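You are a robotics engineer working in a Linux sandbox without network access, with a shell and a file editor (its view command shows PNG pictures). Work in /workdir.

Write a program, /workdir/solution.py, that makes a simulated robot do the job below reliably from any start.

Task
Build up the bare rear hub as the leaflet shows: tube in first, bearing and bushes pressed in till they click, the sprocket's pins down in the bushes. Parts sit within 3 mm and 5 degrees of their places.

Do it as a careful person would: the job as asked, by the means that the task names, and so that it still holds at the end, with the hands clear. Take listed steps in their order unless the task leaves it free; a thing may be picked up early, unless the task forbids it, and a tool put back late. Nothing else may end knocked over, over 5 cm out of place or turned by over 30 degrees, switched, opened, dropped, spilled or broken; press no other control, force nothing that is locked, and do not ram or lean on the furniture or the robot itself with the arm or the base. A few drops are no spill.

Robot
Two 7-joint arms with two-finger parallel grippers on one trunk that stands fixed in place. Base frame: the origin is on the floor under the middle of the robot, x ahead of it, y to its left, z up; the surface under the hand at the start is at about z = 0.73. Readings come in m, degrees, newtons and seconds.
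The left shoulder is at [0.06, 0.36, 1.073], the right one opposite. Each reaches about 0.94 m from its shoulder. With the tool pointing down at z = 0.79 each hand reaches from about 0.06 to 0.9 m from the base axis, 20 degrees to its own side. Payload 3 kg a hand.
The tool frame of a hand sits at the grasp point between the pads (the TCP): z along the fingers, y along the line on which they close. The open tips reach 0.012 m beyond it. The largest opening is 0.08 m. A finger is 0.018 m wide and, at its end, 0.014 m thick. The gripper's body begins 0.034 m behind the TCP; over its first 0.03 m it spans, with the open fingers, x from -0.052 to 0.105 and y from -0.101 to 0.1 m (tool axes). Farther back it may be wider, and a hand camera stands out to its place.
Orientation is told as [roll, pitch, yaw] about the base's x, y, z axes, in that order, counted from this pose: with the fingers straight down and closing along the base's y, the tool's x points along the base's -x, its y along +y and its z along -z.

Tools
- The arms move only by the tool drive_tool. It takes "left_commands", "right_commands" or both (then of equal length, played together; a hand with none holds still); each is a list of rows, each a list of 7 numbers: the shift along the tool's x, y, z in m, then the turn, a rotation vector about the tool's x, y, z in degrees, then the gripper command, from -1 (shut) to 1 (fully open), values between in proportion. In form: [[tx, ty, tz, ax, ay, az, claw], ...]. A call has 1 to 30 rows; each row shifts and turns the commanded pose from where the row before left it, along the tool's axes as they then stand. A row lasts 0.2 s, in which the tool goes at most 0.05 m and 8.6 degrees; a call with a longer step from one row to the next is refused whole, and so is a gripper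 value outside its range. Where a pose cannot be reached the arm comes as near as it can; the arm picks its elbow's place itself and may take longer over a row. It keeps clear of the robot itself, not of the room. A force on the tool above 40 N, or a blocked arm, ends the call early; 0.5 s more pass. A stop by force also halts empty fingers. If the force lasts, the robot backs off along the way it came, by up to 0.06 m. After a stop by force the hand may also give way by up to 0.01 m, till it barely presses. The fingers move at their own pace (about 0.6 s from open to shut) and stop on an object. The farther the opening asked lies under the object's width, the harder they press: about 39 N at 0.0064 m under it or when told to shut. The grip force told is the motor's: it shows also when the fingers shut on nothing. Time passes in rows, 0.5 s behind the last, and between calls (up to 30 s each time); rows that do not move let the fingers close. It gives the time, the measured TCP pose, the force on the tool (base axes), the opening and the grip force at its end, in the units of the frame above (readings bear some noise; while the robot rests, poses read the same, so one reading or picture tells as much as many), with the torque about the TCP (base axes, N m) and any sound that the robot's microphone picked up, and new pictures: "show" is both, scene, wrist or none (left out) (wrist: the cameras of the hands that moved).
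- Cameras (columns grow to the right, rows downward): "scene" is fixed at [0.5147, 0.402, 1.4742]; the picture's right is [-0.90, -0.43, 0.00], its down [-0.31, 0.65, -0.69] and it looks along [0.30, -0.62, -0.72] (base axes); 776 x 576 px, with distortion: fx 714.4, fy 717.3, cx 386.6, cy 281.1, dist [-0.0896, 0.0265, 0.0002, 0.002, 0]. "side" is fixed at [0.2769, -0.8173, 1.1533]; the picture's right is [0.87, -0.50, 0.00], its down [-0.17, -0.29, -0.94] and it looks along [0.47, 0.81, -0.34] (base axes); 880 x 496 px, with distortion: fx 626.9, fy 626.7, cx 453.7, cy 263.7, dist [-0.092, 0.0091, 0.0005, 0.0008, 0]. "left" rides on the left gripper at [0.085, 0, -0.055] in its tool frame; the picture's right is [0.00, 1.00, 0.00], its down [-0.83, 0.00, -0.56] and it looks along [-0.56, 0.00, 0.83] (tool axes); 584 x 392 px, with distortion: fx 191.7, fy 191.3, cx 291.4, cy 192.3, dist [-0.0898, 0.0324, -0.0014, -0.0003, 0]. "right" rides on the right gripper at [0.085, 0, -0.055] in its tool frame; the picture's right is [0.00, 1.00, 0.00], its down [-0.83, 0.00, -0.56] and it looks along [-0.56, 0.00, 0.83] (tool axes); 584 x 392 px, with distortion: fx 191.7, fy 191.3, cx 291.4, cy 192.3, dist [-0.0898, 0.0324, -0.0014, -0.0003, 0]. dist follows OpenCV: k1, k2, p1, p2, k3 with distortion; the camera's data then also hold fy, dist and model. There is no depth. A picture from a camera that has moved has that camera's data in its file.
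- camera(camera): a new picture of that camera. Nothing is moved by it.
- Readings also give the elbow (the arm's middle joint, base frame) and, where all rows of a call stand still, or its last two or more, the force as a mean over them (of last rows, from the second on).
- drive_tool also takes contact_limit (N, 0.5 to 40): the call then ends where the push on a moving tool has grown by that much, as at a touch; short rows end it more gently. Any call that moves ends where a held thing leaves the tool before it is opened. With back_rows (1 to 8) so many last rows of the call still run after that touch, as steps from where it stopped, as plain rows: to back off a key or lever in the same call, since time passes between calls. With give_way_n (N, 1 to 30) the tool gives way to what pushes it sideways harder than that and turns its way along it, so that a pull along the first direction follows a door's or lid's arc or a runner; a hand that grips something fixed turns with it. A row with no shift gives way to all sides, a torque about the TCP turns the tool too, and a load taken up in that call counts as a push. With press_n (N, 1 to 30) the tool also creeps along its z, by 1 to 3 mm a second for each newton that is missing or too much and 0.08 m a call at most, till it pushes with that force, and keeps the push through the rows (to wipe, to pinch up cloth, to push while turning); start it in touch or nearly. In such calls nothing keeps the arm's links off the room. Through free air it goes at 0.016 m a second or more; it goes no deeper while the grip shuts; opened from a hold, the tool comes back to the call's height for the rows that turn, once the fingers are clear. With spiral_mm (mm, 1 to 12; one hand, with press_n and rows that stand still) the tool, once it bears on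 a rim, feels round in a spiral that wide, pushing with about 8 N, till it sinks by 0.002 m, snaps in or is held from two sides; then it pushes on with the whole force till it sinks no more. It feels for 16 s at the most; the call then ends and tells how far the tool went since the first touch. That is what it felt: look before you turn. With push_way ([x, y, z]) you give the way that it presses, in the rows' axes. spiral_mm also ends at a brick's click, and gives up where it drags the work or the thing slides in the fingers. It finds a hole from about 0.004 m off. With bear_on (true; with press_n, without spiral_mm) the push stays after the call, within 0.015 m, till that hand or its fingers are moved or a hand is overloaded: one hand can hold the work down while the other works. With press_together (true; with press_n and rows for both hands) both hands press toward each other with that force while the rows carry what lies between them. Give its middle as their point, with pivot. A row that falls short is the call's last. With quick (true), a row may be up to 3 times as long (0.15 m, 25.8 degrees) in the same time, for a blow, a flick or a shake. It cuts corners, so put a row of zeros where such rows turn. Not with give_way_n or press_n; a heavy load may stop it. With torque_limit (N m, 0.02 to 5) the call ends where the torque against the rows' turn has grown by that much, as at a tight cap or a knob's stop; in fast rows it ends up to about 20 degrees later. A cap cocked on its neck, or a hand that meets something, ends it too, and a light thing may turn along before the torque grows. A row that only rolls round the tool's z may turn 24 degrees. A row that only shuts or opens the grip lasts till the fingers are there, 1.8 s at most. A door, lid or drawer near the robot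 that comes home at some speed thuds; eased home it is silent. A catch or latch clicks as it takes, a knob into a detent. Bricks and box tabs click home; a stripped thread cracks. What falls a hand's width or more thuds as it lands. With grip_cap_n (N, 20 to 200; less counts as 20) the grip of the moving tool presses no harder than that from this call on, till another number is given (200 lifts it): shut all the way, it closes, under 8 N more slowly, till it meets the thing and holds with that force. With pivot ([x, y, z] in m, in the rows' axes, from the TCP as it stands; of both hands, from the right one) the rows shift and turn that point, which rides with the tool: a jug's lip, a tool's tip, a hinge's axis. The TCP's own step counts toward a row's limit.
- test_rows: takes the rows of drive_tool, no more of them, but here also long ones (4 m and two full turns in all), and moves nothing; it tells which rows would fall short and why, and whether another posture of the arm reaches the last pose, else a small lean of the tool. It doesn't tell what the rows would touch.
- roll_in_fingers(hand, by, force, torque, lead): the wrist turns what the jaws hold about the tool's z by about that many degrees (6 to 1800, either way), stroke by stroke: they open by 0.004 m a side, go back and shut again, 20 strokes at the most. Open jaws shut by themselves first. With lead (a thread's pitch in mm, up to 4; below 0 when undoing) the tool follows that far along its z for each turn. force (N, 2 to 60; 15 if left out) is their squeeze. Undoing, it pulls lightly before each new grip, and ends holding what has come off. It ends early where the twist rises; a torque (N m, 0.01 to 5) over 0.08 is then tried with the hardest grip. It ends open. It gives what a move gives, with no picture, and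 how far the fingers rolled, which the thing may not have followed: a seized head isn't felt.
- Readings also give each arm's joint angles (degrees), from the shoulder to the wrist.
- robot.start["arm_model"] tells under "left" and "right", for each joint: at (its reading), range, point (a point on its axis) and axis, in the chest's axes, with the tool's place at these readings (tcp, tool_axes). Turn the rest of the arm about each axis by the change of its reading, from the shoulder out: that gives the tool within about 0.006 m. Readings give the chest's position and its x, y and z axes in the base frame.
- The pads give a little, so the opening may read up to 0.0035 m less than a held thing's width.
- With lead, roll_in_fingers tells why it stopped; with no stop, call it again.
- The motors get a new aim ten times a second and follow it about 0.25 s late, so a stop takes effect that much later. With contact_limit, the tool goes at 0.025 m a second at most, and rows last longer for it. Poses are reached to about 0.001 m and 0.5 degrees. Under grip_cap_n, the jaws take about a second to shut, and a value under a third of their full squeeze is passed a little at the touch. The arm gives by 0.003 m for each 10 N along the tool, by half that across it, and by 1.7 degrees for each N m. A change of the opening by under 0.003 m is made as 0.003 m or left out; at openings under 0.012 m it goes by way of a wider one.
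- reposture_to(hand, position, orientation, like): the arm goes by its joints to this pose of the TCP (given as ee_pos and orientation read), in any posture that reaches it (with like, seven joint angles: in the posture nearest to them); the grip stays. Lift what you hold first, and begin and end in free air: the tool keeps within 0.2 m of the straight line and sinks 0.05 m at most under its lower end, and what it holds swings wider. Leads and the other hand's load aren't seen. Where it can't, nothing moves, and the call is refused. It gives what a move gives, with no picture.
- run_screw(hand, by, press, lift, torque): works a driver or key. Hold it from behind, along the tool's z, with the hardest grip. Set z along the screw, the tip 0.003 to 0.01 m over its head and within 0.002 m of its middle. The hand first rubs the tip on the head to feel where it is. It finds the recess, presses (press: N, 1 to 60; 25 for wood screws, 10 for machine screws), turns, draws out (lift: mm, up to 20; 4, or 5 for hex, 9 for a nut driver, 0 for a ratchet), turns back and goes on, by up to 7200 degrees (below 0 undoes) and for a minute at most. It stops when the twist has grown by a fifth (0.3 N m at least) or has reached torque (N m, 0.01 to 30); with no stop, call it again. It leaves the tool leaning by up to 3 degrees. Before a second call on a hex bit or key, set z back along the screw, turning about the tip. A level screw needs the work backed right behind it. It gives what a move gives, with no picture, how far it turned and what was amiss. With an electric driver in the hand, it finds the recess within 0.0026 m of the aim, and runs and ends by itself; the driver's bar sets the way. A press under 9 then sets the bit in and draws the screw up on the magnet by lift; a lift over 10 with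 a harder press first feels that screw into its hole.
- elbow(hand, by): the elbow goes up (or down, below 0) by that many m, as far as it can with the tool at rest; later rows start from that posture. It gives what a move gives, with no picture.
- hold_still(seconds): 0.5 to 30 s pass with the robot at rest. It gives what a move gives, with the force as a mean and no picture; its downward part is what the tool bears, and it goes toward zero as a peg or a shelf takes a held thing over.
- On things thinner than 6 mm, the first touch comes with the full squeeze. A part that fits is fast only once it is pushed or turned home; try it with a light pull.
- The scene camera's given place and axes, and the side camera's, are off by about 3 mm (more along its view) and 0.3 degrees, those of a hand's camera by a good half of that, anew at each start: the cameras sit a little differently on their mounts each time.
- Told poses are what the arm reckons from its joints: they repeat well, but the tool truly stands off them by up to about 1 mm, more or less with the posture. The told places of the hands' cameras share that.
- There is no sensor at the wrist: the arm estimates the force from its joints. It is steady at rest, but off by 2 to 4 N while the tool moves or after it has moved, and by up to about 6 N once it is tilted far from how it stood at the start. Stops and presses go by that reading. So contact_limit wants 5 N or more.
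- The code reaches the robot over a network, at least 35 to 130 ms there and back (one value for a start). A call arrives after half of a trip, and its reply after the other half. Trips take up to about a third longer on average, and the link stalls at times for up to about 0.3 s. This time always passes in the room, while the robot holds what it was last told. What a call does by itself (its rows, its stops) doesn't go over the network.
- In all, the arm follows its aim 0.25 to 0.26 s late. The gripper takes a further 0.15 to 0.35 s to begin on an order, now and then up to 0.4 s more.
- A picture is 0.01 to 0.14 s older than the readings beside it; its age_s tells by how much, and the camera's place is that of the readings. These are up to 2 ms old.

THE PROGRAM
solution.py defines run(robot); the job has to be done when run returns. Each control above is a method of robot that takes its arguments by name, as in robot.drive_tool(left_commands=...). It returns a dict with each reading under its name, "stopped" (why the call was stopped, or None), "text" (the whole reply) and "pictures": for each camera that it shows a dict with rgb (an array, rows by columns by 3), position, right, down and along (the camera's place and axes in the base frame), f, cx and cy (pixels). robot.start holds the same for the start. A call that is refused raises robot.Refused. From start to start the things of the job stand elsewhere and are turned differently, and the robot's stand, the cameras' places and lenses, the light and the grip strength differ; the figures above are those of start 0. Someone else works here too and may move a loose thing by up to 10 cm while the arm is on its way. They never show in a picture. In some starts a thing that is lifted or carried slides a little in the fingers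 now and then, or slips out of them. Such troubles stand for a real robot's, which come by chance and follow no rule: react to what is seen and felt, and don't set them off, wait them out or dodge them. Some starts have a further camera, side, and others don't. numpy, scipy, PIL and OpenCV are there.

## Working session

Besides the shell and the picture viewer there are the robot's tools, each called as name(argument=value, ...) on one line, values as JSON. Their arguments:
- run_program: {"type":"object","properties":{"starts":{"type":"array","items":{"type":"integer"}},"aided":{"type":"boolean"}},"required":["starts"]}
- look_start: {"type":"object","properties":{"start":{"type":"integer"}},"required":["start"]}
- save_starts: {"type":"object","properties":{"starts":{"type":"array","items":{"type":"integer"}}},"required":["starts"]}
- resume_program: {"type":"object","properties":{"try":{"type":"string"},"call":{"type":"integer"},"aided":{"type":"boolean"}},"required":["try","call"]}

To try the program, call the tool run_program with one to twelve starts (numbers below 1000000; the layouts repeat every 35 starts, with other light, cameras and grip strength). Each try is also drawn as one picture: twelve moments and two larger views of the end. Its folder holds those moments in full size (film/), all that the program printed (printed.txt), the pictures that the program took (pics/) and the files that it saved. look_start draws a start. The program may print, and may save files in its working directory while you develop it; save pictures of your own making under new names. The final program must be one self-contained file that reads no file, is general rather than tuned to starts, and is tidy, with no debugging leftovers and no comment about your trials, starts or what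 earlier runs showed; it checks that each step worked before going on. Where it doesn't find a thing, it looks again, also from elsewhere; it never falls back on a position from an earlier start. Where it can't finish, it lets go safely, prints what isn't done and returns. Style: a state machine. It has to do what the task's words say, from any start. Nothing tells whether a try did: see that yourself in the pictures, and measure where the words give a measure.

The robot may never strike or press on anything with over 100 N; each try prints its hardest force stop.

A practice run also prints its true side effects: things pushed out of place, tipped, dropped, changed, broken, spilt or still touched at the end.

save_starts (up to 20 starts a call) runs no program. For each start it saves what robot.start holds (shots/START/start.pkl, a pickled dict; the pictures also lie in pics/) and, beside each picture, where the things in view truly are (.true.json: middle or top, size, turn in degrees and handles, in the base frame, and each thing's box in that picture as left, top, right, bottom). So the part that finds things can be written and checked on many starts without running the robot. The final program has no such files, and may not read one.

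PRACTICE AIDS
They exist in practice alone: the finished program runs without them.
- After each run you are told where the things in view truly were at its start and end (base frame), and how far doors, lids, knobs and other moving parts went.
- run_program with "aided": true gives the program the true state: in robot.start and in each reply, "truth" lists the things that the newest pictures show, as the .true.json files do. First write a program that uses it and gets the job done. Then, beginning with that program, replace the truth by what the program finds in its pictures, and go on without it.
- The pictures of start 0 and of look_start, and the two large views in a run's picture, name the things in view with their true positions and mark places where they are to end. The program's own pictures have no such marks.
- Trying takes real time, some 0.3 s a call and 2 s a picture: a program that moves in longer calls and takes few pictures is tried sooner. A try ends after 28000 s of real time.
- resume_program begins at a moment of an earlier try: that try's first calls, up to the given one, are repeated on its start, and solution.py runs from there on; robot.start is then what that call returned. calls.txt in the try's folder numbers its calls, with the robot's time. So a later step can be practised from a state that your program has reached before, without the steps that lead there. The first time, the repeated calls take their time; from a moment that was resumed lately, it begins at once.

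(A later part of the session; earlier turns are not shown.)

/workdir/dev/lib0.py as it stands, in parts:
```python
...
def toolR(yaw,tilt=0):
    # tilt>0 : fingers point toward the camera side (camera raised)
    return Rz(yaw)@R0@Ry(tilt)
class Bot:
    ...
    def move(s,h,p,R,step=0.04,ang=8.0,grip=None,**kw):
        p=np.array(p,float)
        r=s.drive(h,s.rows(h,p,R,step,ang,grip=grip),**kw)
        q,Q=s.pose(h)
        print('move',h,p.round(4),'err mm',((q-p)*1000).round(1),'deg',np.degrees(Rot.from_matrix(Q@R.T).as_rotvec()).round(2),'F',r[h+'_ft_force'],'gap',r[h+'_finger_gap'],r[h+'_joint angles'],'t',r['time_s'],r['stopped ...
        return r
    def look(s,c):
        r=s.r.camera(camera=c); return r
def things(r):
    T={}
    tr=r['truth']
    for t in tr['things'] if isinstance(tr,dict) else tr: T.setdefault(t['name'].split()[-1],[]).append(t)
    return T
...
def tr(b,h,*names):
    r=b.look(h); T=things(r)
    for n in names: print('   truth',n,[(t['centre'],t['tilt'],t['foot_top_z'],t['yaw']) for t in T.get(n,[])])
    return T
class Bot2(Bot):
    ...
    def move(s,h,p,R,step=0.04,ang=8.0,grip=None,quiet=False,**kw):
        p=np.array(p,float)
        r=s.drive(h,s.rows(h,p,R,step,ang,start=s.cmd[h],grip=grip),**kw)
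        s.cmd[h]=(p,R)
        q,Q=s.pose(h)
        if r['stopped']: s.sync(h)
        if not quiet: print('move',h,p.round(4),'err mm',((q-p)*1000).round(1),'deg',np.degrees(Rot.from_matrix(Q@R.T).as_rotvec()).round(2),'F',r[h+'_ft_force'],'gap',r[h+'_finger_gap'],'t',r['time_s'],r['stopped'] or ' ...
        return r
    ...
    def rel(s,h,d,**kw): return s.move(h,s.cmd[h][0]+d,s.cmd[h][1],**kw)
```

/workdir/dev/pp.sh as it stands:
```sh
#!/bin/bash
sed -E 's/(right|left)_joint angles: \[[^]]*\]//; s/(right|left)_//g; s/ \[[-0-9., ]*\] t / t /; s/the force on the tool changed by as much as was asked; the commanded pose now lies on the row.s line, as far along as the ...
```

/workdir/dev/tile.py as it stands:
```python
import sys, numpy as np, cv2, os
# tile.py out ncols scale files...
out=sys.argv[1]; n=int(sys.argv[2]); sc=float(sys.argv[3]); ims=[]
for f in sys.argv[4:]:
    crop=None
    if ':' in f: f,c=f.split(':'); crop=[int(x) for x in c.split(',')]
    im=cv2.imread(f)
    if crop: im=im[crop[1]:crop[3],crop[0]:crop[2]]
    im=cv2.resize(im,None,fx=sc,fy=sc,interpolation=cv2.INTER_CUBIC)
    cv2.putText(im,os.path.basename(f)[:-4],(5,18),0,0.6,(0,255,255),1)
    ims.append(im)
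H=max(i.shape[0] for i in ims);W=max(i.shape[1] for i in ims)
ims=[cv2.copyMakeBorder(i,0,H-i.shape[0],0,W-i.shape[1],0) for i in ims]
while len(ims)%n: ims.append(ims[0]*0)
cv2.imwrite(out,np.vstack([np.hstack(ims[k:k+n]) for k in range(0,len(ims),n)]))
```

```bash
cd /workdir; dev/pp.sh runs/006_start22/printed.txt | cut -c1-420 | head -78; ls runs/006_start22/pics | grep png | tr '\n' ' '
```

```text
move right [ 0.659 -0.329  0.89 ] err mm [  0.7  -0.5 -15.5] deg [-0.05 -0.09  0.2 ] F [-0.1, 0.0, -1.6] gap 0.0496 t 67.8  
fine [[-0.1, -0.6, 0.6], [-0.2, 0.4, -0.3], [-0.1, 0.1, -0.3], [-0.2, 0.4, -0.1]] [ 0.18 -0.45  0.2 ]
   |time_s: 72.9 | ee_pos: [0.6591, -0.3292, 0.763] | orientation: [-0.4, 15.3, 150.0] | ft_force: [-0.6, -0.9, 1.4] | mean force: [-0.54, -0.83, 1.39] | moment: [0.06, 0.0, -0.06] | finger_gap: 0.0225 | finger_force: 36.8 | 
fine [[-0.1, -0.0, 0.4], [0.1, -0.3, -0.2], [0.1, -0.2, -0.2], [0.2, 0.8, 0.1]] [ 0.22 -0.21 -0.3 ]
   truth bush [([0.788, -0.208, 0.784], 0, [0.77, 0.798], -86.0), ([0.733, -0.209, 0.813], 0, [0.799, 0.827], -117.0), ]
[ 0.73121367 -0.20877359]
move right [ 0.7332 -0.2082  0.81  ] err mm [-0.5  0.2 12. ] deg [-0.01  0.28 -0.15] F [-1.0, 0.0, 1.2] gap 0.0225 t 81.5 stopped in row 4 (right hand): TOUCH 
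   truth bush [([0.788, -0.208, 0.784], 0, [0.77, 0.798], -86.0), ([0.733, -0.209, 0.803], 0, [0.789, 0.817], -117.0), ]
   |time_s: 84.8 | ee_pos: [0.7315, -0.2088, 0.8046] | orientation: [0.0, 15.4, -134.3] | ft_force: [1.3, 1.1, 2.0] | mean force: [-1.18, 0.04, 6.61] | moment: [-0.13, 0.0, 0.17] | finger_gap: 0.0225 | finger_force: 36.7 |  | the right tool went since the first touch: [-0.0011, -0.0004, -0.0172] | stopped in row 3 (right hand): it sank and bears again, or is held from two sides; the commanded pose is now the measured
   truth bush [([0.788, -0.208, 0.784], 0, [0.77, 0.798], -86.0), ([0.731, -0.209, 0.785], 0, [0.771, 0.8], -117.0), ]
   |time_s: 87.4 | ee_pos: [0.7319, -0.2086, 0.8046] | orientation: [0.0, 15.5, -134.2] | ft_force: [-6.7, -1.3, 24.6] | mean force: [-6.37, -1.2, 23.25] | moment: [-0.16, 0.3, 0.18] | finger_gap: 0.0225 | finger_force: 36.8 | 
   truth bush [([0.788, -0.208, 0.784], 0, [0.77, 0.798], -86.0), ([0.732, -0.209, 0.785], 0, [0.771, 0.799], -117.0), ]
   |time_s: 88.4 | ee_pos: [0.7319, -0.2086, 0.8046] | orientation: [0.0, 15.5, -134.2] | ft_force: [-6.7, -1.2, 24.7] | mean force: [-6.8, -1.29, 24.75] | moment: [-0.16, 0.31, 0.18] | finger_gap: 0.0225 | finger_force: 37.1 | 
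   |time_s: 90.4 | ee_pos: [0.7318, -0.2087, 0.8047] | orientation: [0.0, 15.4, -134.2] | ft_force: [1.4, 0.8, 1.2] | mean force: [1.3, 0.98, 1.5] | moment: [-0.09, -0.01, 0.15] | finger_gap: 0.0355 | finger_force: 0.1 | 
   truth bush [([0.788, -0.208, 0.784], 0, [0.77, 0.798], -86.0), ([0.732, -0.209, 0.785], 0, [0.771, 0.799], -117.0), ]
move right [ 0.7318 -0.2087  0.8447] err mm [ -0.1   0.7 -12.1] deg [ 0.07 -0.07  0.  ] F [0.9, 0.4, -1.0] gap 0.0355 t 91.4  
move right [0.602 0.113 0.89 ] err mm [ 0.7 -0.7 -0.6] deg [-0.2   0.09 -0.03] F [1.2, -2.1, 0.2] gap 0.0496 t 94.5  
fine [[0.5, 0.9, 0.6], [-0.2, -0.1, -0.5], [-0.2, -0.4, 0.4], [-0.3, -0.1, -0.9]] [0.49 0.02 0.2 ]
   |time_s: 99.4 | ee_pos: [0.6018, 0.1127, 0.7622] | orientation: [-0.2, 15.0, -139.9] | ft_force: [1.9, 0.3, -0.4] | mean force: [1.81, 0.5, -0.86] | moment: [-0.01, 0.19, 0.12] | finger_gap: 0.0227 | finger_force: 37.0 | 
fine [[0.3, 0.1, 0.3], [-1.0, 0.0, 0.1], [0.1, -0.5, 0.0], [0.2, 0.5, -0.1]] [-0.35 -0.36  0.3 ]
   truth bush [([0.734, -0.153, 0.814], 1, [0.799, 0.828], -93.0), ([0.788, -0.208, 0.784], 0, [0.77, 0.798], -86.0), ([0.732, -0.209, 0.785], 0, [0.771, 0.799], -117.0), ]
[ 0.73022641 -0.15221367]
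move right [ 0.7339 -0.1519  0.8096] err mm [-0.4 -0.  12.6] deg [ 0.07 -0.07  0.03] F [-0.5, -1.5, 2.6] gap 0.0227 t 108.8 stopped in row 5 (right hand): TOUCH 
   truth bush [([0.734, -0.153, 0.804], 1, [0.79, 0.818], -93.0), ([0.788, -0.208, 0.784], 0, [0.77, 0.798], -86.0), ([0.732, -0.209, 0.785], 0, [0.771, 0.799], -117.0), ]
   |time_s: 117.4 | ee_pos: [0.7292, -0.1493, 0.8079] | orientation: [-0.1, 14.8, 136.4] | ft_force: [-0.9, 0.7, 2.8] | mean force: [-1.7, -0.29, 8.03] | moment: [0.16, -0.02, 0.15] | finger_gap: 0.0227 | finger_force: 36.6 |  | the right tool went since the first touch: [-0.0042, 0.0024, -0.0144] | stopped in row 3 (right hand): it sank and bears again, or is held from two sides; the commanded pose is now the measur
   truth bush [([0.73, -0.152, 0.79], 7, [0.774, 0.806], -91.0), ([0.788, -0.208, 0.784], 0, [0.77, 0.798], -86.0), ([0.732, -0.209, 0.785], 0, [0.771, 0.799], -117.0), ]
   |time_s: 120.0 | ee_pos: [0.73, -0.1496, 0.8044] | orientation: [-0.1, 14.8, 136.3] | ft_force: [-7.3, -5.1, 25.2] | mean force: [-6.51, -4.29, 21.95] | moment: [0.17, 0.31, 0.16] | finger_gap: 0.0227 | finger_force: 37.1 | 
   truth bush [([0.731, -0.152, 0.787], 5, [0.771, 0.802], -90.0), ([0.788, -0.208, 0.784], 0, [0.77, 0.798], -86.0), ([0.732, -0.209, 0.785], 0, [0.771, 0.799], -117.0), ]
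   |time_s: 121.0 | ee_pos: [0.7301, -0.1496, 0.8044] | orientation: [-0.1, 14.8, 136.3] | ft_force: [-7.1, -4.9, 25.3] | mean force: [-7.13, -5.02, 25.33] | moment: [0.17, 0.3, 0.15] | finger_gap: 0.0227 | finger_force: 36.5 | 
   |time_s: 122.8 | ee_pos: [0.73, -0.1496, 0.8044] | orientation: [-0.1, 14.7, 136.4] | ft_force: [-0.3, -0.4, 1.6] | mean force: [-0.11, -0.63, 1.92] | moment: [0.13, -0.04, 0.16] | finger_gap: 0.0347 | finger_force: 0.0 | 
   truth bush [([0.731, -0.152, 0.785], 0, [0.771, 0.799], -89.0), ([0.788, -0.208, 0.784], 0, [0.77, 0.798], -86.0), ([0.732, -0.209, 0.785], 0, [0.771, 0.799], -117.0), ]
move right [ 0.73   -0.1496  0.8444] err mm [ -0.8   0.2 -14.1] deg [-0.07  0.07 -0.03] F [0.7, -0.5, -2.1] gap 0.0347 t 123.9  
move right [0.797 0.121 0.89 ] err mm [ 0.6 -0.7  1.1] deg [ 0.11 -0.16 -0.1 ] F [-0.1, -1.0, 0.8] gap 0.0496 t 127.9  
fine [[-1.7, -0.7, 52.8], [-2.4, -2.0, 44.6], [-3.2, -1.5, 39.2], [-3.8, -2.0, 35.6]] [-0.02 -0.13 -0.04]
   |time_s: 133.7 | ee_pos: [0.7932, 0.1191, 0.7986] | orientation: [0.1, 25.1, -145.0] | ft_force: [-1.2, -2.8, 1.6] | mean force: [-1.23, -2.73, 1.58] | moment: [0.22, -0.08, 0.27] | finger_gap: 0.0 | finger_force: 28.9 | 
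fine [[-12.0, -6.1, 172.7], [1.3, -1.7, 1.1], [-0.1, 0.2, -1.0], [-0.4, 0.3, 0.3]] [-0.12 -0.26 -0.43]
   truth bush [([0.731, -0.152, 0.785], 0, [0.771, 0.799], -89.0), ([0.788, -0.208, 0.784], 0, [0.77, 0.798], -86.0), ([0.732, -0.209, 0.785], 0, [0.771, 0.799], -117.0), ]
[ 0.78678633 -0.15122641]
move right [ 0.7955 -0.1437  0.6372] err mm [-11.7  -7.2 172.8] deg [-0.25 -0.26 -0.27] F [2.0, -0.8, -0.2] gap 0.0 t 145.3  
   truth bush [([0.731, -0.152, 0.785], 0, [0.771, 0.799], -89.0), ([0.788, -0.208, 0.784], 0, [0.77, 0.798], -86.0), ([0.732, -0.209, 0.785], 0, [0.771, 0.799], -117.0), ]
   |time_s: 147.9 | ee_pos: [0.7841, -0.1513, 0.8052] | orientation: [0.1, 25.4, -134.3] | ft_force: [-7.6, -3.4, 25.4] | mean force: [-6.17, -3.01, 20.6] | moment: [0.21, 0.52, 0.24] | finger_gap: 0.0 | finger_force: 28.2 | 
   truth bush [([0.731, -0.152, 0.785], 0, [0.771, 0.799], -89.0), ([0.788, -0.208, 0.784], 0, [0.77, 0.798], -86.0), ([0.732, -0.209, 0.785], 0, [0.771, 0.799], -117.0), ]
   |time_s: 148.9 | ee_pos: [0.7842, -0.1513, 0.8052] | orientation: [0.1, 25.4, -134.3] | ft_force: [-7.5, -3.3, 25.4] | mean force: [-7.58, -3.36, 25.32] | moment: [0.23, 0.52, 0.24] | finger_gap: 0.0 | finger_force: 28.7 | 
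   |time_s: 150.9 | ee_pos: [0.7852, -0.1517, 0.8054] | orientation: [0.0, 25.4, -134.3] | ft_force: [-0.6, 0.3, -0.2] | mean force: [-0.12, 0.0, -0.02] | moment: [-0.06, -0.25, 0.1] | finger_gap: 0.0351 | finger_force: 0.1 | 
   truth bush [([0.731, -0.152, 0.785], 0, [0.771, 0.799], -89.0), ([0.789, -0.208, 0.784], 0, [0.77, 0.798], -86.0), ([0.732, -0.209, 0.785], 0, [0.771, 0.799], -117.0), ]
move right [ 0.7852 -0.1517  0.8454] err mm [ -0.9   1.  -16.2] deg [-0.48  0.08  0.07] F [0.9, -0.5, -0.7] gap 0.0351 t 151.9  
move right [ 0.709 -0.18   0.88 ] err mm [-0.4 -0.2 -0.9] deg [-0.15 -0.13 -0.2 ] F [0.0, -1.9, 2.7] gap 0.0796 t 154.3  
   truth bush [([0.731, -0.152, 0.785], 0, [0.771, 0.799], -89.0), ([0.789, -0.208, 0.784], 0, [0.77, 0.798], -86.0), ([0.732, -0.209, 0.785], 0, [0.771, 0.799], -117.0), ]
   truth sprocket [([0.591, -0.192, 0.749], 0, [0.73, 0.768], -93.0)]
move right [ 0.591 -0.192  0.88 ] err mm [ 0.7 -0.2  0.5] deg [ 0.1  -0.    0.23] F [-0.8, -0.4, -0.2] gap 0.0796 t 156.3  
fine [[1.1, -0.1, 0.5], [0.0, -0.2, 0.3], [-1.1, 0.1, -0.8], [-0.2, -0.2, 0.3]] [ 0.1  -0.    0.33]
fine [[0.2, -0.4, 0.4], [0.0, -0.5, 0.3], [0.0, 0.9, 0.2], [-0.4, 0.4, 0.1]] [ 0.1  -0.    0.23]
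   |time_s: 165.2 | ee_pos: [0.5906, -0.1919, 0.7721] | orientation: [-0.1, 15.1, 176.9] | ft_force: [0.1, 0.9, 2.9] | mean force: [-0.02, 0.2, 2.33] | moment: [0.25, -0.08, 0.12] | finger_gap: 0.0548 | finger_force: 37.2 | 
   truth sprocket [([0.591, -0.193, 0.749], 0, [0.73, 0.768], -93.0)]
move right [ 0.591 -0.192  0.89 ] err mm [-1.1  0.  -0.6] deg [ 0.01  0.1  -0.1 ] F [-0.2, 0.9, -7.3] gap 0.0548 t 166.6  
   truth sprocket [([0.59, -0.193, 0.866], 0, [0.847, 0.885], -93.0)]
move right [ 0.759 -0.18   0.89 ] err mm [ 0.1 -0.1  0.6] deg [ 0.  -0.1  0.2] F [-0.3, -0.9, -6.2] gap 0.0548 t 168.3  
fine [[-0.2, -0.4, 0.5], [0.0, -0.4, -0.5], [-0.2, 0.7, 0.0], [0.8, -0.4, 0.6]] [ 0.  -0.1  0.1]
   truth sprocket [([0.76, -0.182, 0.827], 0, [0.808, 0.846], -89.0)]
move right [ 0.7594 -0.1799  0.815 ] err mm [-0.1  0.2 22.7] deg [ 0.09  0.2  -0.07] F [-0.8, -1.0, -5.5] gap 0.0548 t 173.2 stopped in row 5 (right hand): TOUCH 
   truth sprocket [([0.76, -0.181, 0.814], 3, [0.792, 0.836], -89.0)]
   |time_s: 175.8 | ee_pos: [0.758, -0.1786, 0.835] | orientation: [0.4, 15.3, -178.8] | ft_force: [-9.2, -1.2, 8.2] | mean force: [-7.4, -1.39, 7.13] | moment: [-0.17, -0.1, 0.09] | finger_gap: 0.0548 | finger_force: 36.8 | 
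   truth sprocket [([0.76, -0.18, 0.812], 5, [0.786, 0.837], -89.0)]
   |time_s: 177.9 | ee_pos: [0.758, -0.1786, 0.8352] | orientation: [0.4, 15.3, -178.8] | ft_force: [0.0, -1.4, -0.2] | mean force: [-0.34, -1.44, -1.0] | moment: [0.12, -0.23, 0.13] | finger_gap: 0.0798 | finger_force: 0.1 | 
   truth sprocket [([0.759, -0.18, 0.811], 6, [0.783, 0.839], -89.0)]
move right [ 0.758  -0.1786  0.8952] err mm [ 2.  -2.8 -8. ] deg [ 0.48  0.01 -0.07] F [-0.1, -0.8, 0.4] gap 0.0798 t 178.9  
   truth sprocket [([0.759, -0.18, 0.811], 6, [0.783, 0.839], -89.0)]
move right [ 0.667 -0.396  0.88 ] err mm [-0.1  1.   1. ] deg [ 0.09 -0.1   0.23] F [1.7, -0.2, -1.5] gap 0.0498 t 180.7  
fine [[0.0, 0.9, 0.6], [-0.4, -0.4, -0.1], [-0.2, 0.3, -0.1], [-0.2, -0.4, 0.1]] [0.  0.  0.2]
fine [[-0.3, 0.1, 1.0], [-0.3, 0.2, -0.4], [-0.2, 0.1, -0.4], [0.6, 0.0, 0.5]] [0.  0.  0.2]
   |time_s: 188.4 | ee_pos: [0.6675, -0.396, 0.7564] | orientation: [0.0, 15.0, 177.1] | ft_force: [0.0, -1.0, 0.4] | mean force: [0.11, -0.98, 0.41] | moment: [0.04, -0.1, 0.07] | finger_gap: 0.0231 | finger_force: 37.2 | 
   truth collar [([0.667, -0.397, 0.742], 0, [0.73, 0.754], 148.0)]
move right [ 0.667 -0.396  0.89 ] err mm [-0.7  0.1  0.3] deg [0.01 0.1  0.1 ] F [-0.4, -0.8, -0.5] gap 0.0231 t 189.8  
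   truth collar [([0.666, -0.397, 0.876], 0, [0.864, 0.888], 148.0)]
move right [ 0.759 -0.18   0.89 ] err mm [-0.1 -0.4  1.1] deg [ 0.  -0.1  0.1] F [0.2, 0.5, -0.4] gap 0.0231 t 192.5  
fine [[-0.8, 0.9, 0.0], [0.0, -0.2, -0.3], [0.3, -0.2, 0.6], [0.3, 0.9, 0.1]] [-0.   0.   0.1]
   truth collar [([0.759, -0.18, 0.839], 0, [0.827, 0.851], 152.0)]
move right [ 0.7595 -0.1805  0.8277] err mm [-0.   2.  17.3] deg [-0.19 -0.3   0.05] F [0.7, 0.4, 1.1] gap 0.0231 t 197.9 stopped in row 5 (right hand): TOUCH 
084_side.png 101_right.png 103_right.png 106_right.png 108_right.png 112_right.png 130_right.png 132_right.png 135_right.png 137_right.png 140_right.png 158_right.png 161_right.png 163_right.png 166_right.png 170_right.png 171_right.png 177_right.png 183_right.png 185_right.png 187_right.png 188_side.png 195_right.png 196_side.png 198_right.png 199_side.png 201_right.png 203_right.png 205_right.png 212_right.png 217_right.png 219_right.png 221_right.png 222_side.png 229_right.png 231_right.png 233_right.png 235_right.png 238_right.png 239_side.png 
```

```bash
cd /workdir/runs/006_start22/pics; C=160,90,430,330; S=420,220,630,380; python3 /workdir/dev/tile.py /workdir/dev/t.png 4 1.6 $(for n in 170 177 185 187 195 198 203 205 212 219 229 238; do echo ${n}_right.png:$C; done);  python3 /workdir/dev/tile.py /workdir/dev/t2.png 2 4 188_side.png:370,220,580,380 196_side.png:$S 199_side.png:$S 239_side.png:$S
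```

```text
(no output)
```

View /workdir/dev/t.png

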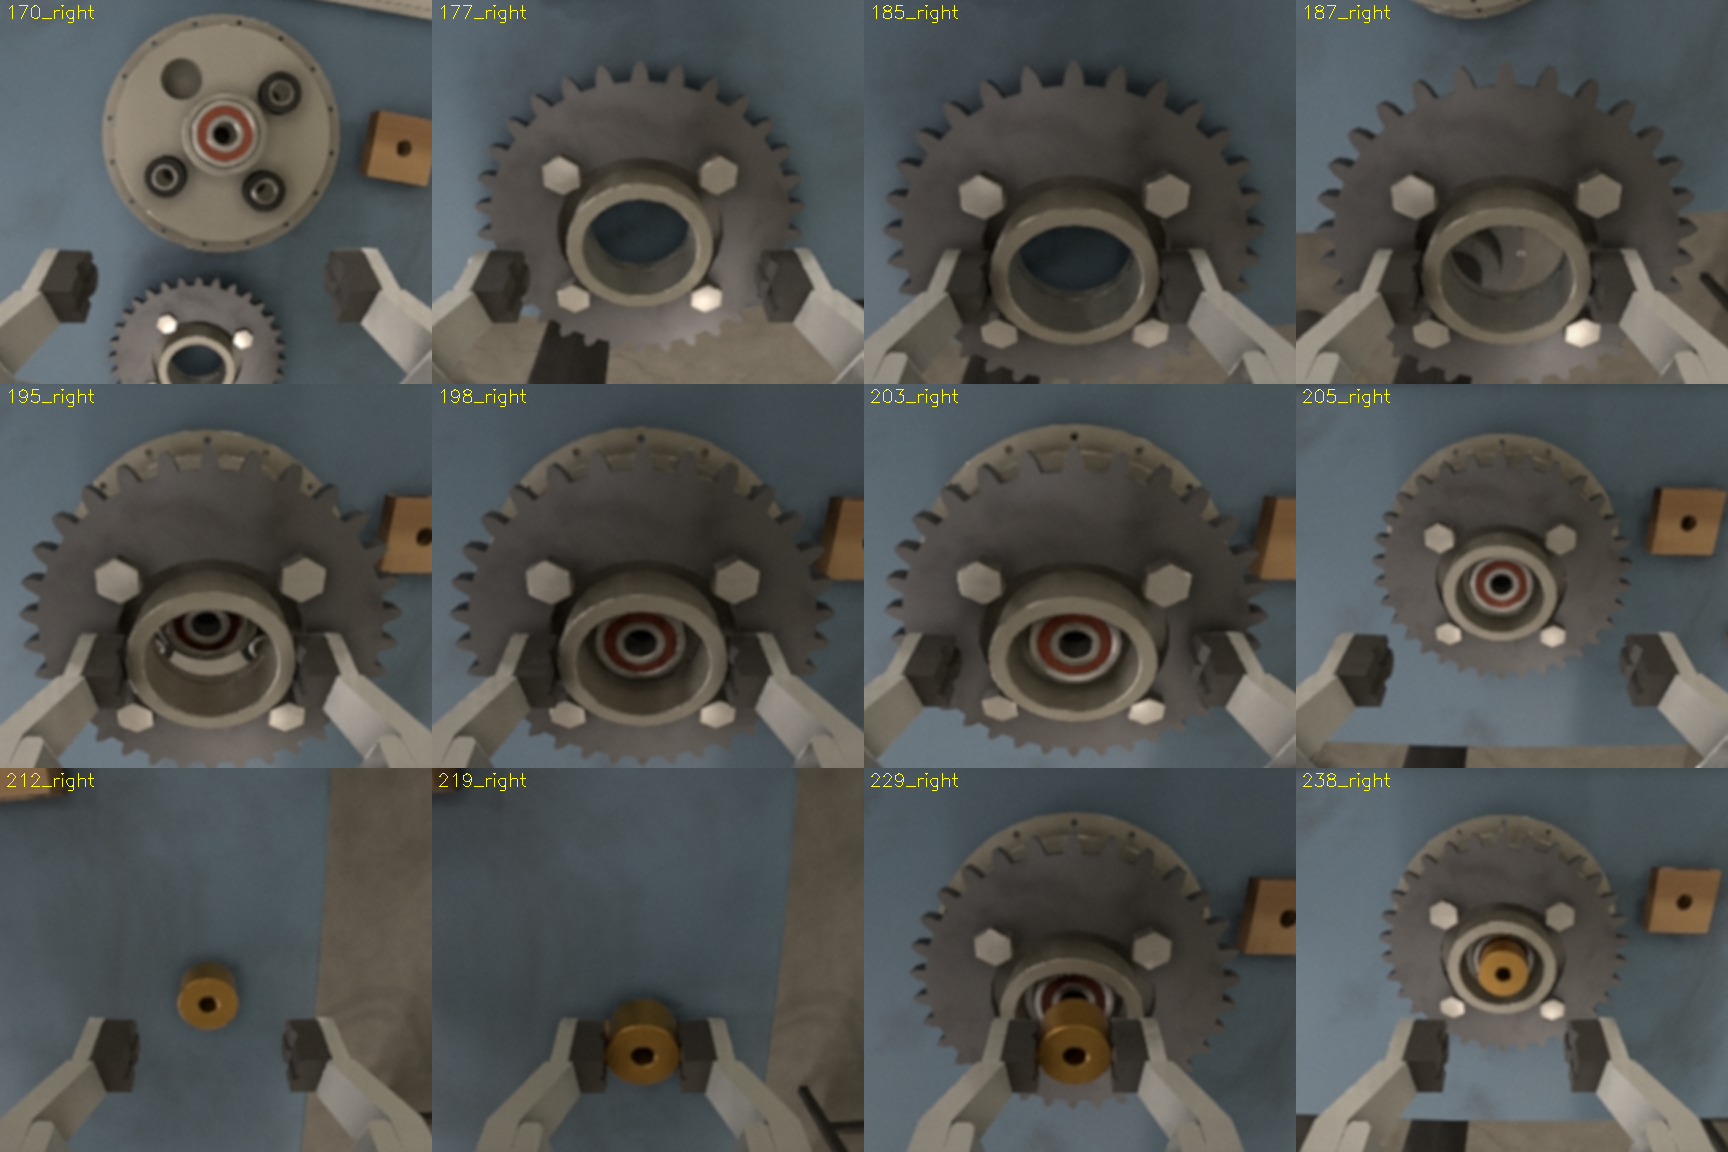

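View /workdir/dev/t2.png

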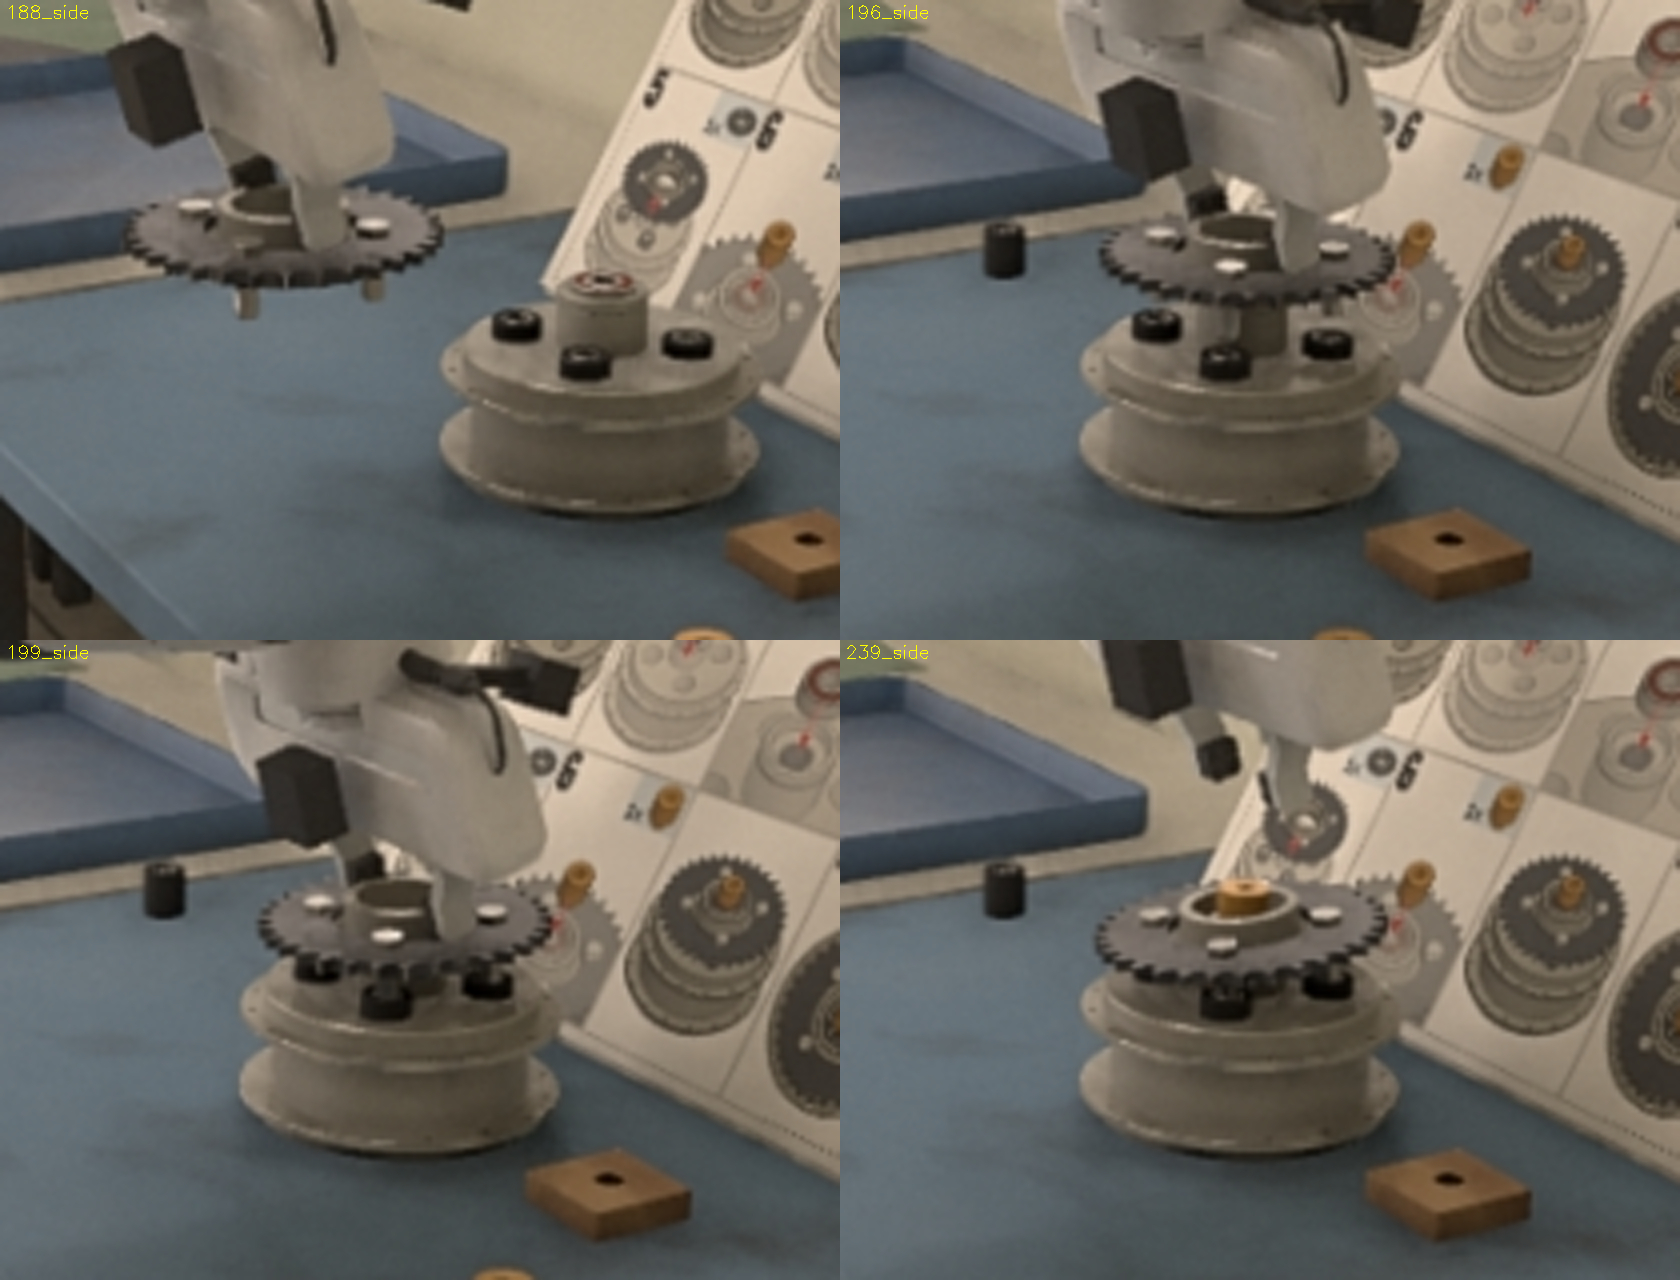

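```bash
cd /workdir; cat shots/22/pics/000_side.json; echo; cat >> dev/lib0.py <<'E'
import pickle
class Rec:
    def __init__(s,robot):
        s._r=robot; s.log=[]; s.start=robot.start; s.Refused=robot.Refused; s.log.append(('start',{},robot.start))
    def __getattr__(s,n):
        f=getattr(s._r,n)
        def g(**kw):
            r=f(**kw); s.log.append((n,kw,r)); return r
        return g
    def save(s,f='log.pkl'): pickle.dump(s.log,open(f,'wb'))
E
cat > solution.py <<'E'
import sys; sys.path.insert(0,'/workdir/dev')
from lib0 import *
def run(robot):
    robot=Rec(robot)
    try: go(robot)
    finally: robot.save()
def go(robot):
    b=Bot2(robot); h='right'; T=things(robot.start)
    b.move('left',[0.5,0.35,1.05],toolR(0))
    sc=robot.start['pictures']['side']; C=sc['position']
    az=np.degrees(np.arctan2(sc['along'][1],sc['along'][0])); print(az)
    P=C+0.42*np.array([np.cos(np.radians(az)),np.sin(np.radians(az)),0]); P[2]=C[2]-.06; print(P)
    b.move(h,P,toolR(az-90)); b.look(h); b.look('side')
    b.move(h,P,toolR(az)); b.look(h); b.look('side')
    b.claw(h,-1); b.look(h); b.look('side')
    b.move(h,P,toolR(az+90)); b.look(h); b.look('side')
    b.move(h,P-[0,0,.15],toolR(az+90)); b.look(h); b.look('side')
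    s=T['sprocket'][0]; c=s['centre']; Rp=toolR(s['yaw']+270,0)
    b.move(h,[c[0],c[1],0.88],Rp,grip=1); b.move(h,[c[0],c[1],0.79],Rp); b.look(h)
    b.move(h,[c[0],c[1],0.770],Rp); b.look(h)
    b.claw(h,-1); b.move(h,[c[0],c[1],0.89],Rp)
    P2=C+0.33*np.array([np.cos(np.radians(az)),np.sin(np.radians(az)),0]); P2[2]=C[2]+.02
    b.move(h,P2,Rp);  tr(b,h,'sprocket'); b.look('side')
    b.move(h,P2+[0,0,-.04],toolR(s['yaw']+240,0));  tr(b,h,'sprocket'); b.look('side')
    b.move(h,[c[0],c[1],0.89],Rp); b.move(h,[c[0],c[1],0.771],Rp); b.claw(h,1);b.move(h,[c[0],c[1],0.89],Rp)
    c=T['collar'][0]['centre']; Rp=toolR(az+90,0)
    b.move(h,[c[0],c[1],0.88],Rp);b.move(h,[c[0],c[1],0.757],Rp); b.claw(h,-1); b.move(h,[c[0],c[1],0.89],Rp)
    b.move(h,P2,Rp);  tr(b,h,'collar'); b.look('side')
    b.move(h,[c[0],c[1],0.89],Rp); b.move(h,[c[0],c[1],0.758],Rp); b.claw(h,1);b.move(h,[c[0],c[1],0.89],Rp)
    # noise study
    R=toolR(190,15); p=np.array([.7,-.2,.9]); b.move(h,p,R)
    for k in range(3): b.claw(h,1)
    for k in range(8): b.rel(h,[0,0,-.0002])
    for k in range(6): b.rel(h,[0,0,-.002],step=.0005)
    for k in range(6): b.rel(h,[0,0,.004],step=.002,contact_limit=10)
    print(robot.test_rows(right_commands=[[0.1,0,0,0,0,0,1],[0.1,0,0,0,0,0,1],[0.1,0,0,0,0,0,1]]))
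    print(robot.test_rows(right_commands=[[0.01,0,0,0,0,0,1],[0.0,0,0,0,0,200,1]]))
E
```

```text
{"position": [0.1281, -1.1328, 1.2016], "right": [0.8865, -0.4627, 0.0], "down": [-0.127, -0.2434, -0.9616], "along": [0.4449, 0.8525, -0.2746], "f": 654.4, "cx": 453.7, "cy": 263.7, "fy": 654.3, "dist": [-0.092, 0.0091, 0.0005, 0.0008, 0], "model": "radial", "age_s": 0.104}
```

run_program(starts=[22], aided=true)

```text
start 22: the program ran to its end; ended at 89 s after 70 calls; force stops 1, the hardest at 40 N; side effects: none; picture: runs/007_start22/film.png
truly, at the start (base frame, m): bare rear hub middle [0.759, -0.18, 0.774], turned -89.0 degrees; black bearing spacer tube middle [0.751, -0.05, 0.751], turned 152.0 degrees; rear sprocket middle [0.591, -0.192, 0.749], turned -93.0 degrees; axle collar middle [0.667, -0.396, 0.742], turned 148.0 degrees; sealed wheel bearing middle [0.776, 0.012, 0.735], turned 105.0 degrees; rubber cush bush middle [0.602, 0.113, 0.744], turned -10.0 degrees; rubber cush bush middle [0.674, -0.032, 0.744], turned 0.0 degrees; rubber cush bush middle [0.659, -0.329, 0.744], turned 167.0 degrees; rubber cush bush middle [0.797, 0.121, 0.744], turned 70.0 degrees; collar block middle [0.775, -0.32, 0.737], turned -90.0 degrees; blue plastic tray middle [0.76, 0.395, 0.745], turned -90.0 degrees
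truly, at the end (base frame, m): bare rear hub middle [0.759, -0.18, 0.774], turned -89.0 degrees; black bearing spacer tube middle [0.751, -0.05, 0.751], turned 152.0 degrees; rear sprocket middle [0.59, -0.193, 0.749], turned -92.0 degrees; axle collar middle [0.666, -0.397, 0.742], turned 147.0 degrees; sealed wheel bearing middle [0.776, 0.012, 0.735], turned 105.0 degrees; rubber cush bush middle [0.602, 0.113, 0.744], turned -10.0 degrees; rubber cush bush middle [0.674, -0.032, 0.744], turned 0.0 degrees; rubber cush bush middle [0.659, -0.329, 0.744], turned 167.0 degrees; rubber cush bush middle [0.797, 0.121, 0.744], turned 70.0 degrees; collar block middle [0.775, -0.32, 0.737], turned -90.0 degrees; rear hub leaflet middle [0.97, -0.161, 0.863], turned -88.0 degrees; blue plastic tray middle [0.76, 0.395, 0.745], turned -90.0 degrees
 'foot_top_z': [0.73, 0.758]}, {'name': 'rubber cush bush', 'centre': [0.797, 0.121, 0.744], 'size': [0.024, 0.024, 0.028], 'yaw': 70.0, 'tilt': 0, 'foot_top_z': [0.73, 0.758]}, {'name': 'collar block', 'centre': [0.775, -0.32, 0.737], 'size': [0.05, 0.05, 0.014], 'yaw': -90.0, 'tilt': 0, 'foot_top_z': [0.73, 0.744]}, {'name': 'rear hub leaflet', 'centre': [0.97, -0.161, 0.863], 'size': [0.42, 0.193, 0.265], 'yaw': -88.0, 'tilt': 0, 'foot_top_z': [0.73, 0.995]}, {'name': 'blue plastic tray', 'centre': [0.76, 0.395, 0.745], 'size': [0.37, 0.39, 0.03], 'yaw': -90.0, 'tilt': 0, 'foot_top_z': [0.73, 0.76]}], 'pictures': {}}
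{'stopped': None, 'text': 'every row is in reach', 'every row is in reach': '', 'truth': [{'name': 'bare rear hub', 'centre': [0.759, -0.18, 0.774], 'size': [0.148, 0.148, 0.088], 'yaw': -89.0, 'tilt': 0, 'foot_top_z': [0.73, 0.818]}, {'name': 'black bearing spacer tube', 'centre': [0.751, -0.05, 0.751], 'size': [0.017, 0.017, 0.042], 'yaw': 152.0, 'tilt': 0, 'foot_top_z': [0.73, 0.772]}, {'name': 'rear sprocket', 'centre': [0.59, -0.193, 0.749], 'size': [0.135, 0.135, 0.038], 'yaw': -92.0, 'tilt': 0, 'foot_top_z': [0.73, 0.768]}, {'name': 'axle collar', 'centre': [0.666, -0.397, 0.742], 'size': [0.024, 0.024, 0.024], 'yaw': 147.0, 'tilt': 0, 'foot_top_z': [0.73, 0.754]}, {'name': 'sealed wheel bearing', 'centre': [0.776, 0.012, 0.735], 'size': [0.032, 0.032, 0.01], 'yaw': 105.0, 'tilt': 0, 'foot_top_z': [0.73, 0.74]}, {'name': 'rubber cush bush', 'centre': [0.602, 0.113, 0.744], 'size': [0.024, 0.024, 0.028], 'yaw': -10.0, 'tilt': 0, 'foot_top_z': [0.73, 0.758]}, {'name': 'rubber cush bush', 'centre': [0.674, -0.032, 0.744], 'size': [0.024, 0.024, 0.028], 'yaw': 0.0, 'tilt': 0, 'foot_top_z': [0.73, 0.758]}, {'name': 'rubber cush bush', 'centre': [0.659, -0.329, 0.744], 'size': [0.024, 0.024, 0.028], 'yaw': 167.0, 'tilt': 0, 'foot_top_z': [0.73, 0.758]}, {'name': 'rubber cush bush', 'centre': [0.797, 0.121, 0.744], 'size': [0.024, 0.024, 0.028], 'yaw': 70.0, 'tilt': 0, 'foot_top_z': [0.73, 0.758]}, {'name': 'collar block', 'centre': [0.775, -0.32, 0.737], 'size': [0.05, 0.05, 0.014], 'yaw': -90.0, 'tilt': 0, 'foot_top_z': [0.73, 0.744]}, {'name': 'rear hub leaflet', 'centre': [0.97, -0.161, 0.863], 'size': [0.42, 0.193, 0.265], 'yaw': -88.0, 'tilt': 0, 'foot_top_z': [0.73, 0.995]}, {'name': 'blue plastic tray', 'centre': [0.76, 0.395, 0.745], 'size': [0.37, 0.39, 0.03],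 'yaw': -90.0, 'tilt': 0, 'foot_top_z': [0.73, 0.76]}], 'pictures': {}}
```

```bash
cd /workdir; dev/pp.sh runs/007_start22/printed.txt | cut -c1-330 | sed -E 's/F \[[^]]*\] gap [0-9.]* //' ; ls runs/007_start22; ls runs/007_start22/pics | grep png | tr '\n' ' '; cd runs/007_start22/pics;  python3 /workdir/dev/tile.py /workdir/dev/t2.png 3 0.75 $(ls *side.png | tail -n +2)
```

```text
move left [0.5  0.35 1.05] err mm [-0.5  0.4  0.4] deg [-0.2 -0.1 -0.1] t 1.4  
62.44098715880285
[ 0.32241802 -0.76045539  1.1416    ]
move right [ 0.3224 -0.7605  1.1416] err mm [-0.8 -0.2  0.3] deg [ 0.22 -0.23 -0.04] t 4.8  
move right [ 0.3224 -0.7605  1.1416] err mm [-0.7  0.2  0.1] deg [-0.09  0.27  0.16] t 7.8  
   |time_s: 9.5 | ee_pos: [0.3218, -0.7603, 1.1416] | orientation: [0.2, 0.2, 62.5] | ft_force: [-0.4, -0.9, 1.2] | mean force: [-0.32, -0.78, 1.13] | moment: [0.17, -0.05, 0.19] | finger_gap: 0.0 | finger_force: 29.2 | 
move right [ 0.3224 -0.7605  1.1416] err mm [-0.6 -0.   0.1] deg [0.   0.   0.16] t 12.6  
move right [ 0.3224 -0.7605  0.9916] err mm [-0.3 -0.   0.1] deg [ 0.05  0.09 -0.04] t 14.3  
move right [ 0.591 -0.192  0.88 ] err mm [-0.4 -0.2 -1.2] deg [-0.19  0.11 -0.4 ] t 18.1  
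move right [ 0.591 -0.192  0.79 ] err mm [ 0.1  0.4 -1. ] deg [ 0.   0.  -0.4] t 19.3  
move right [ 0.591 -0.192  0.77 ] err mm [ 0.  -0.7  0. ] deg [ 0.   0.  -0.3] t 20.4 stopped in row 1 (right hand): the force on the tool passed its limit at 40 N (the readings are from after the stop); the commanded pose is now the measured one 
   |time_s: 22.1 | ee_pos: [0.5911, -0.1925, 0.7702] | orientation: [0.0, 0.0, 176.7] | ft_force: [0.2, -2.2, -0.5] | mean force: [-0.71, -1.56, 0.19] | moment: [0.27, -0.14, 0.18] | finger_gap: 0.0548 | finger_force: 37.1 |  | stops so far: 1, the hardest at 40 N
move right [ 0.591 -0.192  0.89 ] err mm [-0.2  0.1  0.3] deg [ 0.   0.  -0.3] t 23.6  
move right [ 0.2808 -0.8402  1.2216] err mm [1.8 1.2 3.6] deg [-0.19  0.11 -0.1 ] t 28.9  
   truth sprocket [([0.282, -0.839, 1.203], 0, [1.184, 1.222], -93.0)]
move right [ 0.2808 -0.8402  1.1816] err mm [1.  0.5 2.1] deg [0.  0.  0.2] t 31.2  
   truth sprocket [([0.281, -0.84, 1.162], 0, [1.143, 1.181], -122.0)]
move right [ 0.591 -0.192  0.89 ] err mm [ 0.  -0.7  0.5] deg [-0.09  0.11 -0.3 ] t 36.6  
move right [ 0.591 -0.192  0.771] err mm [-0.2 -0.6  0.1] deg [-0.09  0.11 -0.3 ] t 38.5  
   |time_s: 39.6 | ee_pos: [0.5905, -0.1922, 0.7715] | orientation: [0.1, -0.1, 177.2] | ft_force: [0.5, 0.8, -1.6] | mean force: [-0.15, 0.55, -2.92] | moment: [-0.02, 0.03, 0.1] | finger_gap: 0.0798 | finger_force: 0.0 |  | stops so far: 1, the hardest at 40 N
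move right [ 0.591 -0.192  0.89 ] err mm [-0.7 -0.9  0.9] deg [-0.1   0.01  0.2 ] t 40.8  
move right [ 0.667 -0.396  0.88 ] err mm [-0.4  0.6  0.9] deg [-0.27 -0.08 -0.04] t 43.3  
move right [ 0.667 -0.396  0.757] err mm [-0.5 -0.9  0.7] deg [-0.13  0.18 -0.04] t 45.4  
   |time_s: 46.8 | ee_pos: [0.6665, -0.3969, 0.7577] | orientation: [0.2, -0.1, 152.4] | ft_force: [0.4, 1.2, -1.9] | mean force: [0.47, 1.39, -1.93] | moment: [-0.06, 0.03, 0.03] | finger_gap: 0.0231 | finger_force: 36.9 |  | stops so far: 1, the hardest at 40 N
move right [ 0.667 -0.396  0.89 ] err mm [-0.8 -0.7 -0.2] deg [-0.13  0.18 -0.04] t 48.1  
move right [ 0.2808 -0.8402  1.2216] err mm [-0.6  0.2  2.3] deg [-0.22  0.23 -0.04] t 52.1  
   truth collar [([0.28, -0.84, 1.208], 1, [1.196, 1.22], 148.0)]
move right [ 0.667 -0.396  0.89 ] err mm [-0.2 -0.8 -0.4] deg [ 0.    0.   -0.04] t 56.9  
move right [ 0.667 -0.396  0.758] err mm [-0.6 -0.7  0.5] deg [ 0.    0.   -0.04] t 59.0  
   |time_s: 60.6 | ee_pos: [0.6665, -0.3967, 0.7584] | orientation: [0.0, 0.0, 152.4] | ft_force: [-0.4, -1.0, -1.0] | mean force: [-0.46, -0.96, -1.12] | moment: [0.21, -0.09, 0.05] | finger_gap: 0.08 | finger_force: 0.1 |  | stops so far: 1, the hardest at 40 N
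move right [ 0.667 -0.396  0.89 ] err mm [-0.3  0.1 -0.1] deg [ 0.    0.   -0.04] t 61.9  
move right [ 0.7 -0.2  0.9] err mm [-0.5 -0.4  0.3] deg [-0.27 -0.15  0.02] t 63.9  
   |time_s: 64.7 | ee_pos: [0.6994, -0.2002, 0.9003] | orientation: [0.2, 15.0, -170.1] | ft_force: [1.0, -0.5, 0.6] | mean force: [1.02, -0.48, 0.59] | moment: [-0.11, 0.04, 0.08] | finger_gap: 0.08 | finger_force: 0.0 |  | stops so far: 1, the hardest at 40 N
   |time_s: 65.4 | ee_pos: [0.6994, -0.2003, 0.9003] | orientation: [0.2, 15.0, -170.1] | ft_force: [1.0, -0.4, 0.5] | mean force: [1.02, -0.5, 0.57] | moment: [-0.1, 0.04, 0.06] | finger_gap: 0.08 | finger_force: 0.1 |  | stops so far: 1, the hardest at 40 N
   |time_s: 66.2 | ee_pos: [0.6994, -0.2003, 0.9003] | orientation: [0.2, 15.0, -170.1] | ft_force: [1.0, -0.4, 0.5] | mean force: [1.03, -0.47, 0.56] | moment: [-0.1, 0.04, 0.08] | finger_gap: 0.08 | finger_force: 0.0 |  | stops so far: 1, the hardest at 40 N
move right [ 0.7    -0.2     0.8998] err mm [-0.6 -0.2  0.5] deg [-0.19 -0.03 -0.15] t 66.9  
move right [ 0.7    -0.2     0.8996] err mm [-0.6 -0.3  0.6] deg [-0.19 -0.03 -0.15] t 67.7  
move right [ 0.7    -0.2     0.8994] err mm [-0.5 -0.2 -0.3] deg [-0.19 -0.03 -0.05] t 68.4  
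move right [ 0.7    -0.2     0.8992] err mm [-0.6 -0.2 -0. ] deg [-0.19 -0.03 -0.05] t 69.2  
move right [ 0.7   -0.2    0.899] err mm [-0.6 -0.2  0.2] deg [-0.19 -0.03 -0.05] t 69.9  
move right [ 0.7    -0.2     0.8988] err mm [-0.6 -0.2  0.4] deg [-0.19 -0.03 -0.05] t 70.7  
move right [ 0.7    -0.2     0.8986] err mm [-0.5  0.  -0.3] deg [-0.19 -0.03 -0.15] t 71.4  
move right [ 0.7    -0.2     0.8984] err mm [-0.5  0.  -0.1] deg [-0.19 -0.03 -0.05] t 72.2  
move right [ 0.7    -0.2     0.8964] err mm [-0.4 -0.2 -0.1] deg [-0.19 -0.03 -0.15] t 73.8  
move right [ 0.7    -0.2     0.8944] err mm [-0.4 -0.1 -0.2] deg [-0.19 -0.03 -0.15] t 75.3  
move right [ 0.7    -0.2     0.8924] err mm [-0.5 -0.3 -0.2] deg [-0.19 -0.03 -0.05] t 76.8  
move right [ 0.7    -0.2     0.8904] err mm [-0.5  0.  -0.4] deg [-0.19 -0.03 -0.05] t 78.4  
move right [ 0.7    -0.2     0.8884] err mm [-0.5  0.1 -0.2] deg [-0.19 -0.03 -0.05] t 80.0  
move right [ 0.7    -0.2     0.8864] err mm [-0.4  0.2 -0.2] deg [-0.19 -0.03 -0.05] t 81.5  
move right [ 0.7    -0.2     0.8904] err mm [-0.5 -0.4 -0.1] deg [-0.19 -0.03 -0.15] t 82.7  
move right [ 0.7    -0.2     0.8944] err mm [-0.6 -0.4 -0.8] deg [-0.19 -0.03 -0.15] t 83.8  
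move right [ 0.7    -0.2     0.8984] err mm [-0.6 -0.1 -0.7] deg [-0.19 -0.03 -0.05] t 85.0  
move right [ 0.7    -0.2     0.9024] err mm [-0.6 -0.4 -0.8] deg [-0.19 -0.03 -0.05] t 86.1  
move right [ 0.7    -0.2     0.9064] err mm [-0.6 -0.4 -0.8] deg [-0.19 -0.03 -0.15] t 87.3  
move right [ 0.7    -0.2     0.9104] err mm [-0.6 -0.2 -0.5] deg [-0.19 -0.03 -0.15] t 88.4  
{'stopped': None, 'text': 'right hand would fall short: row 2, 3 (row 2: joint 1 at its end (1 is at the shoulder); short by 0.018 m and 0.0 degrees; no clear posture reaches the last pose from here)', 'right hand would fall short': 'row 2, 3 (row 2: joint 1 at its end (1 is at the shoulder); short by 0.018 m and 0.0 degrees; no
{'stopped': None, 'text': 'every row is in reach', 'every row is in reach': '', 'truth': [{'name': 'bare rear hub', 'centre': [0.759, -0.18, 0.774], 'size': [0.148, 0.148, 0.088], 'yaw': -89.0, 'tilt': 0, 'foot_top_z': [0.73, 0.818]}, {'name': 'black bearing spacer tube', 'centre': [0.751, -0.05, 0.751], 'size': [0.017, 0.017, 0
calls.txt
film
film.png
log.pkl
pics
printed.txt
solution.py
000_left.png 000_right.png 000_scene.png 000_side.png 003_right.png 004_side.png 007_right.png 008_side.png 010_right.png 011_side.png 013_right.png 014_side.png 017_right.png 018_side.png 022_right.png 024_right.png 029_right.png 030_side.png 032_right.png 033_side.png 046_right.png 047_side.png 
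```

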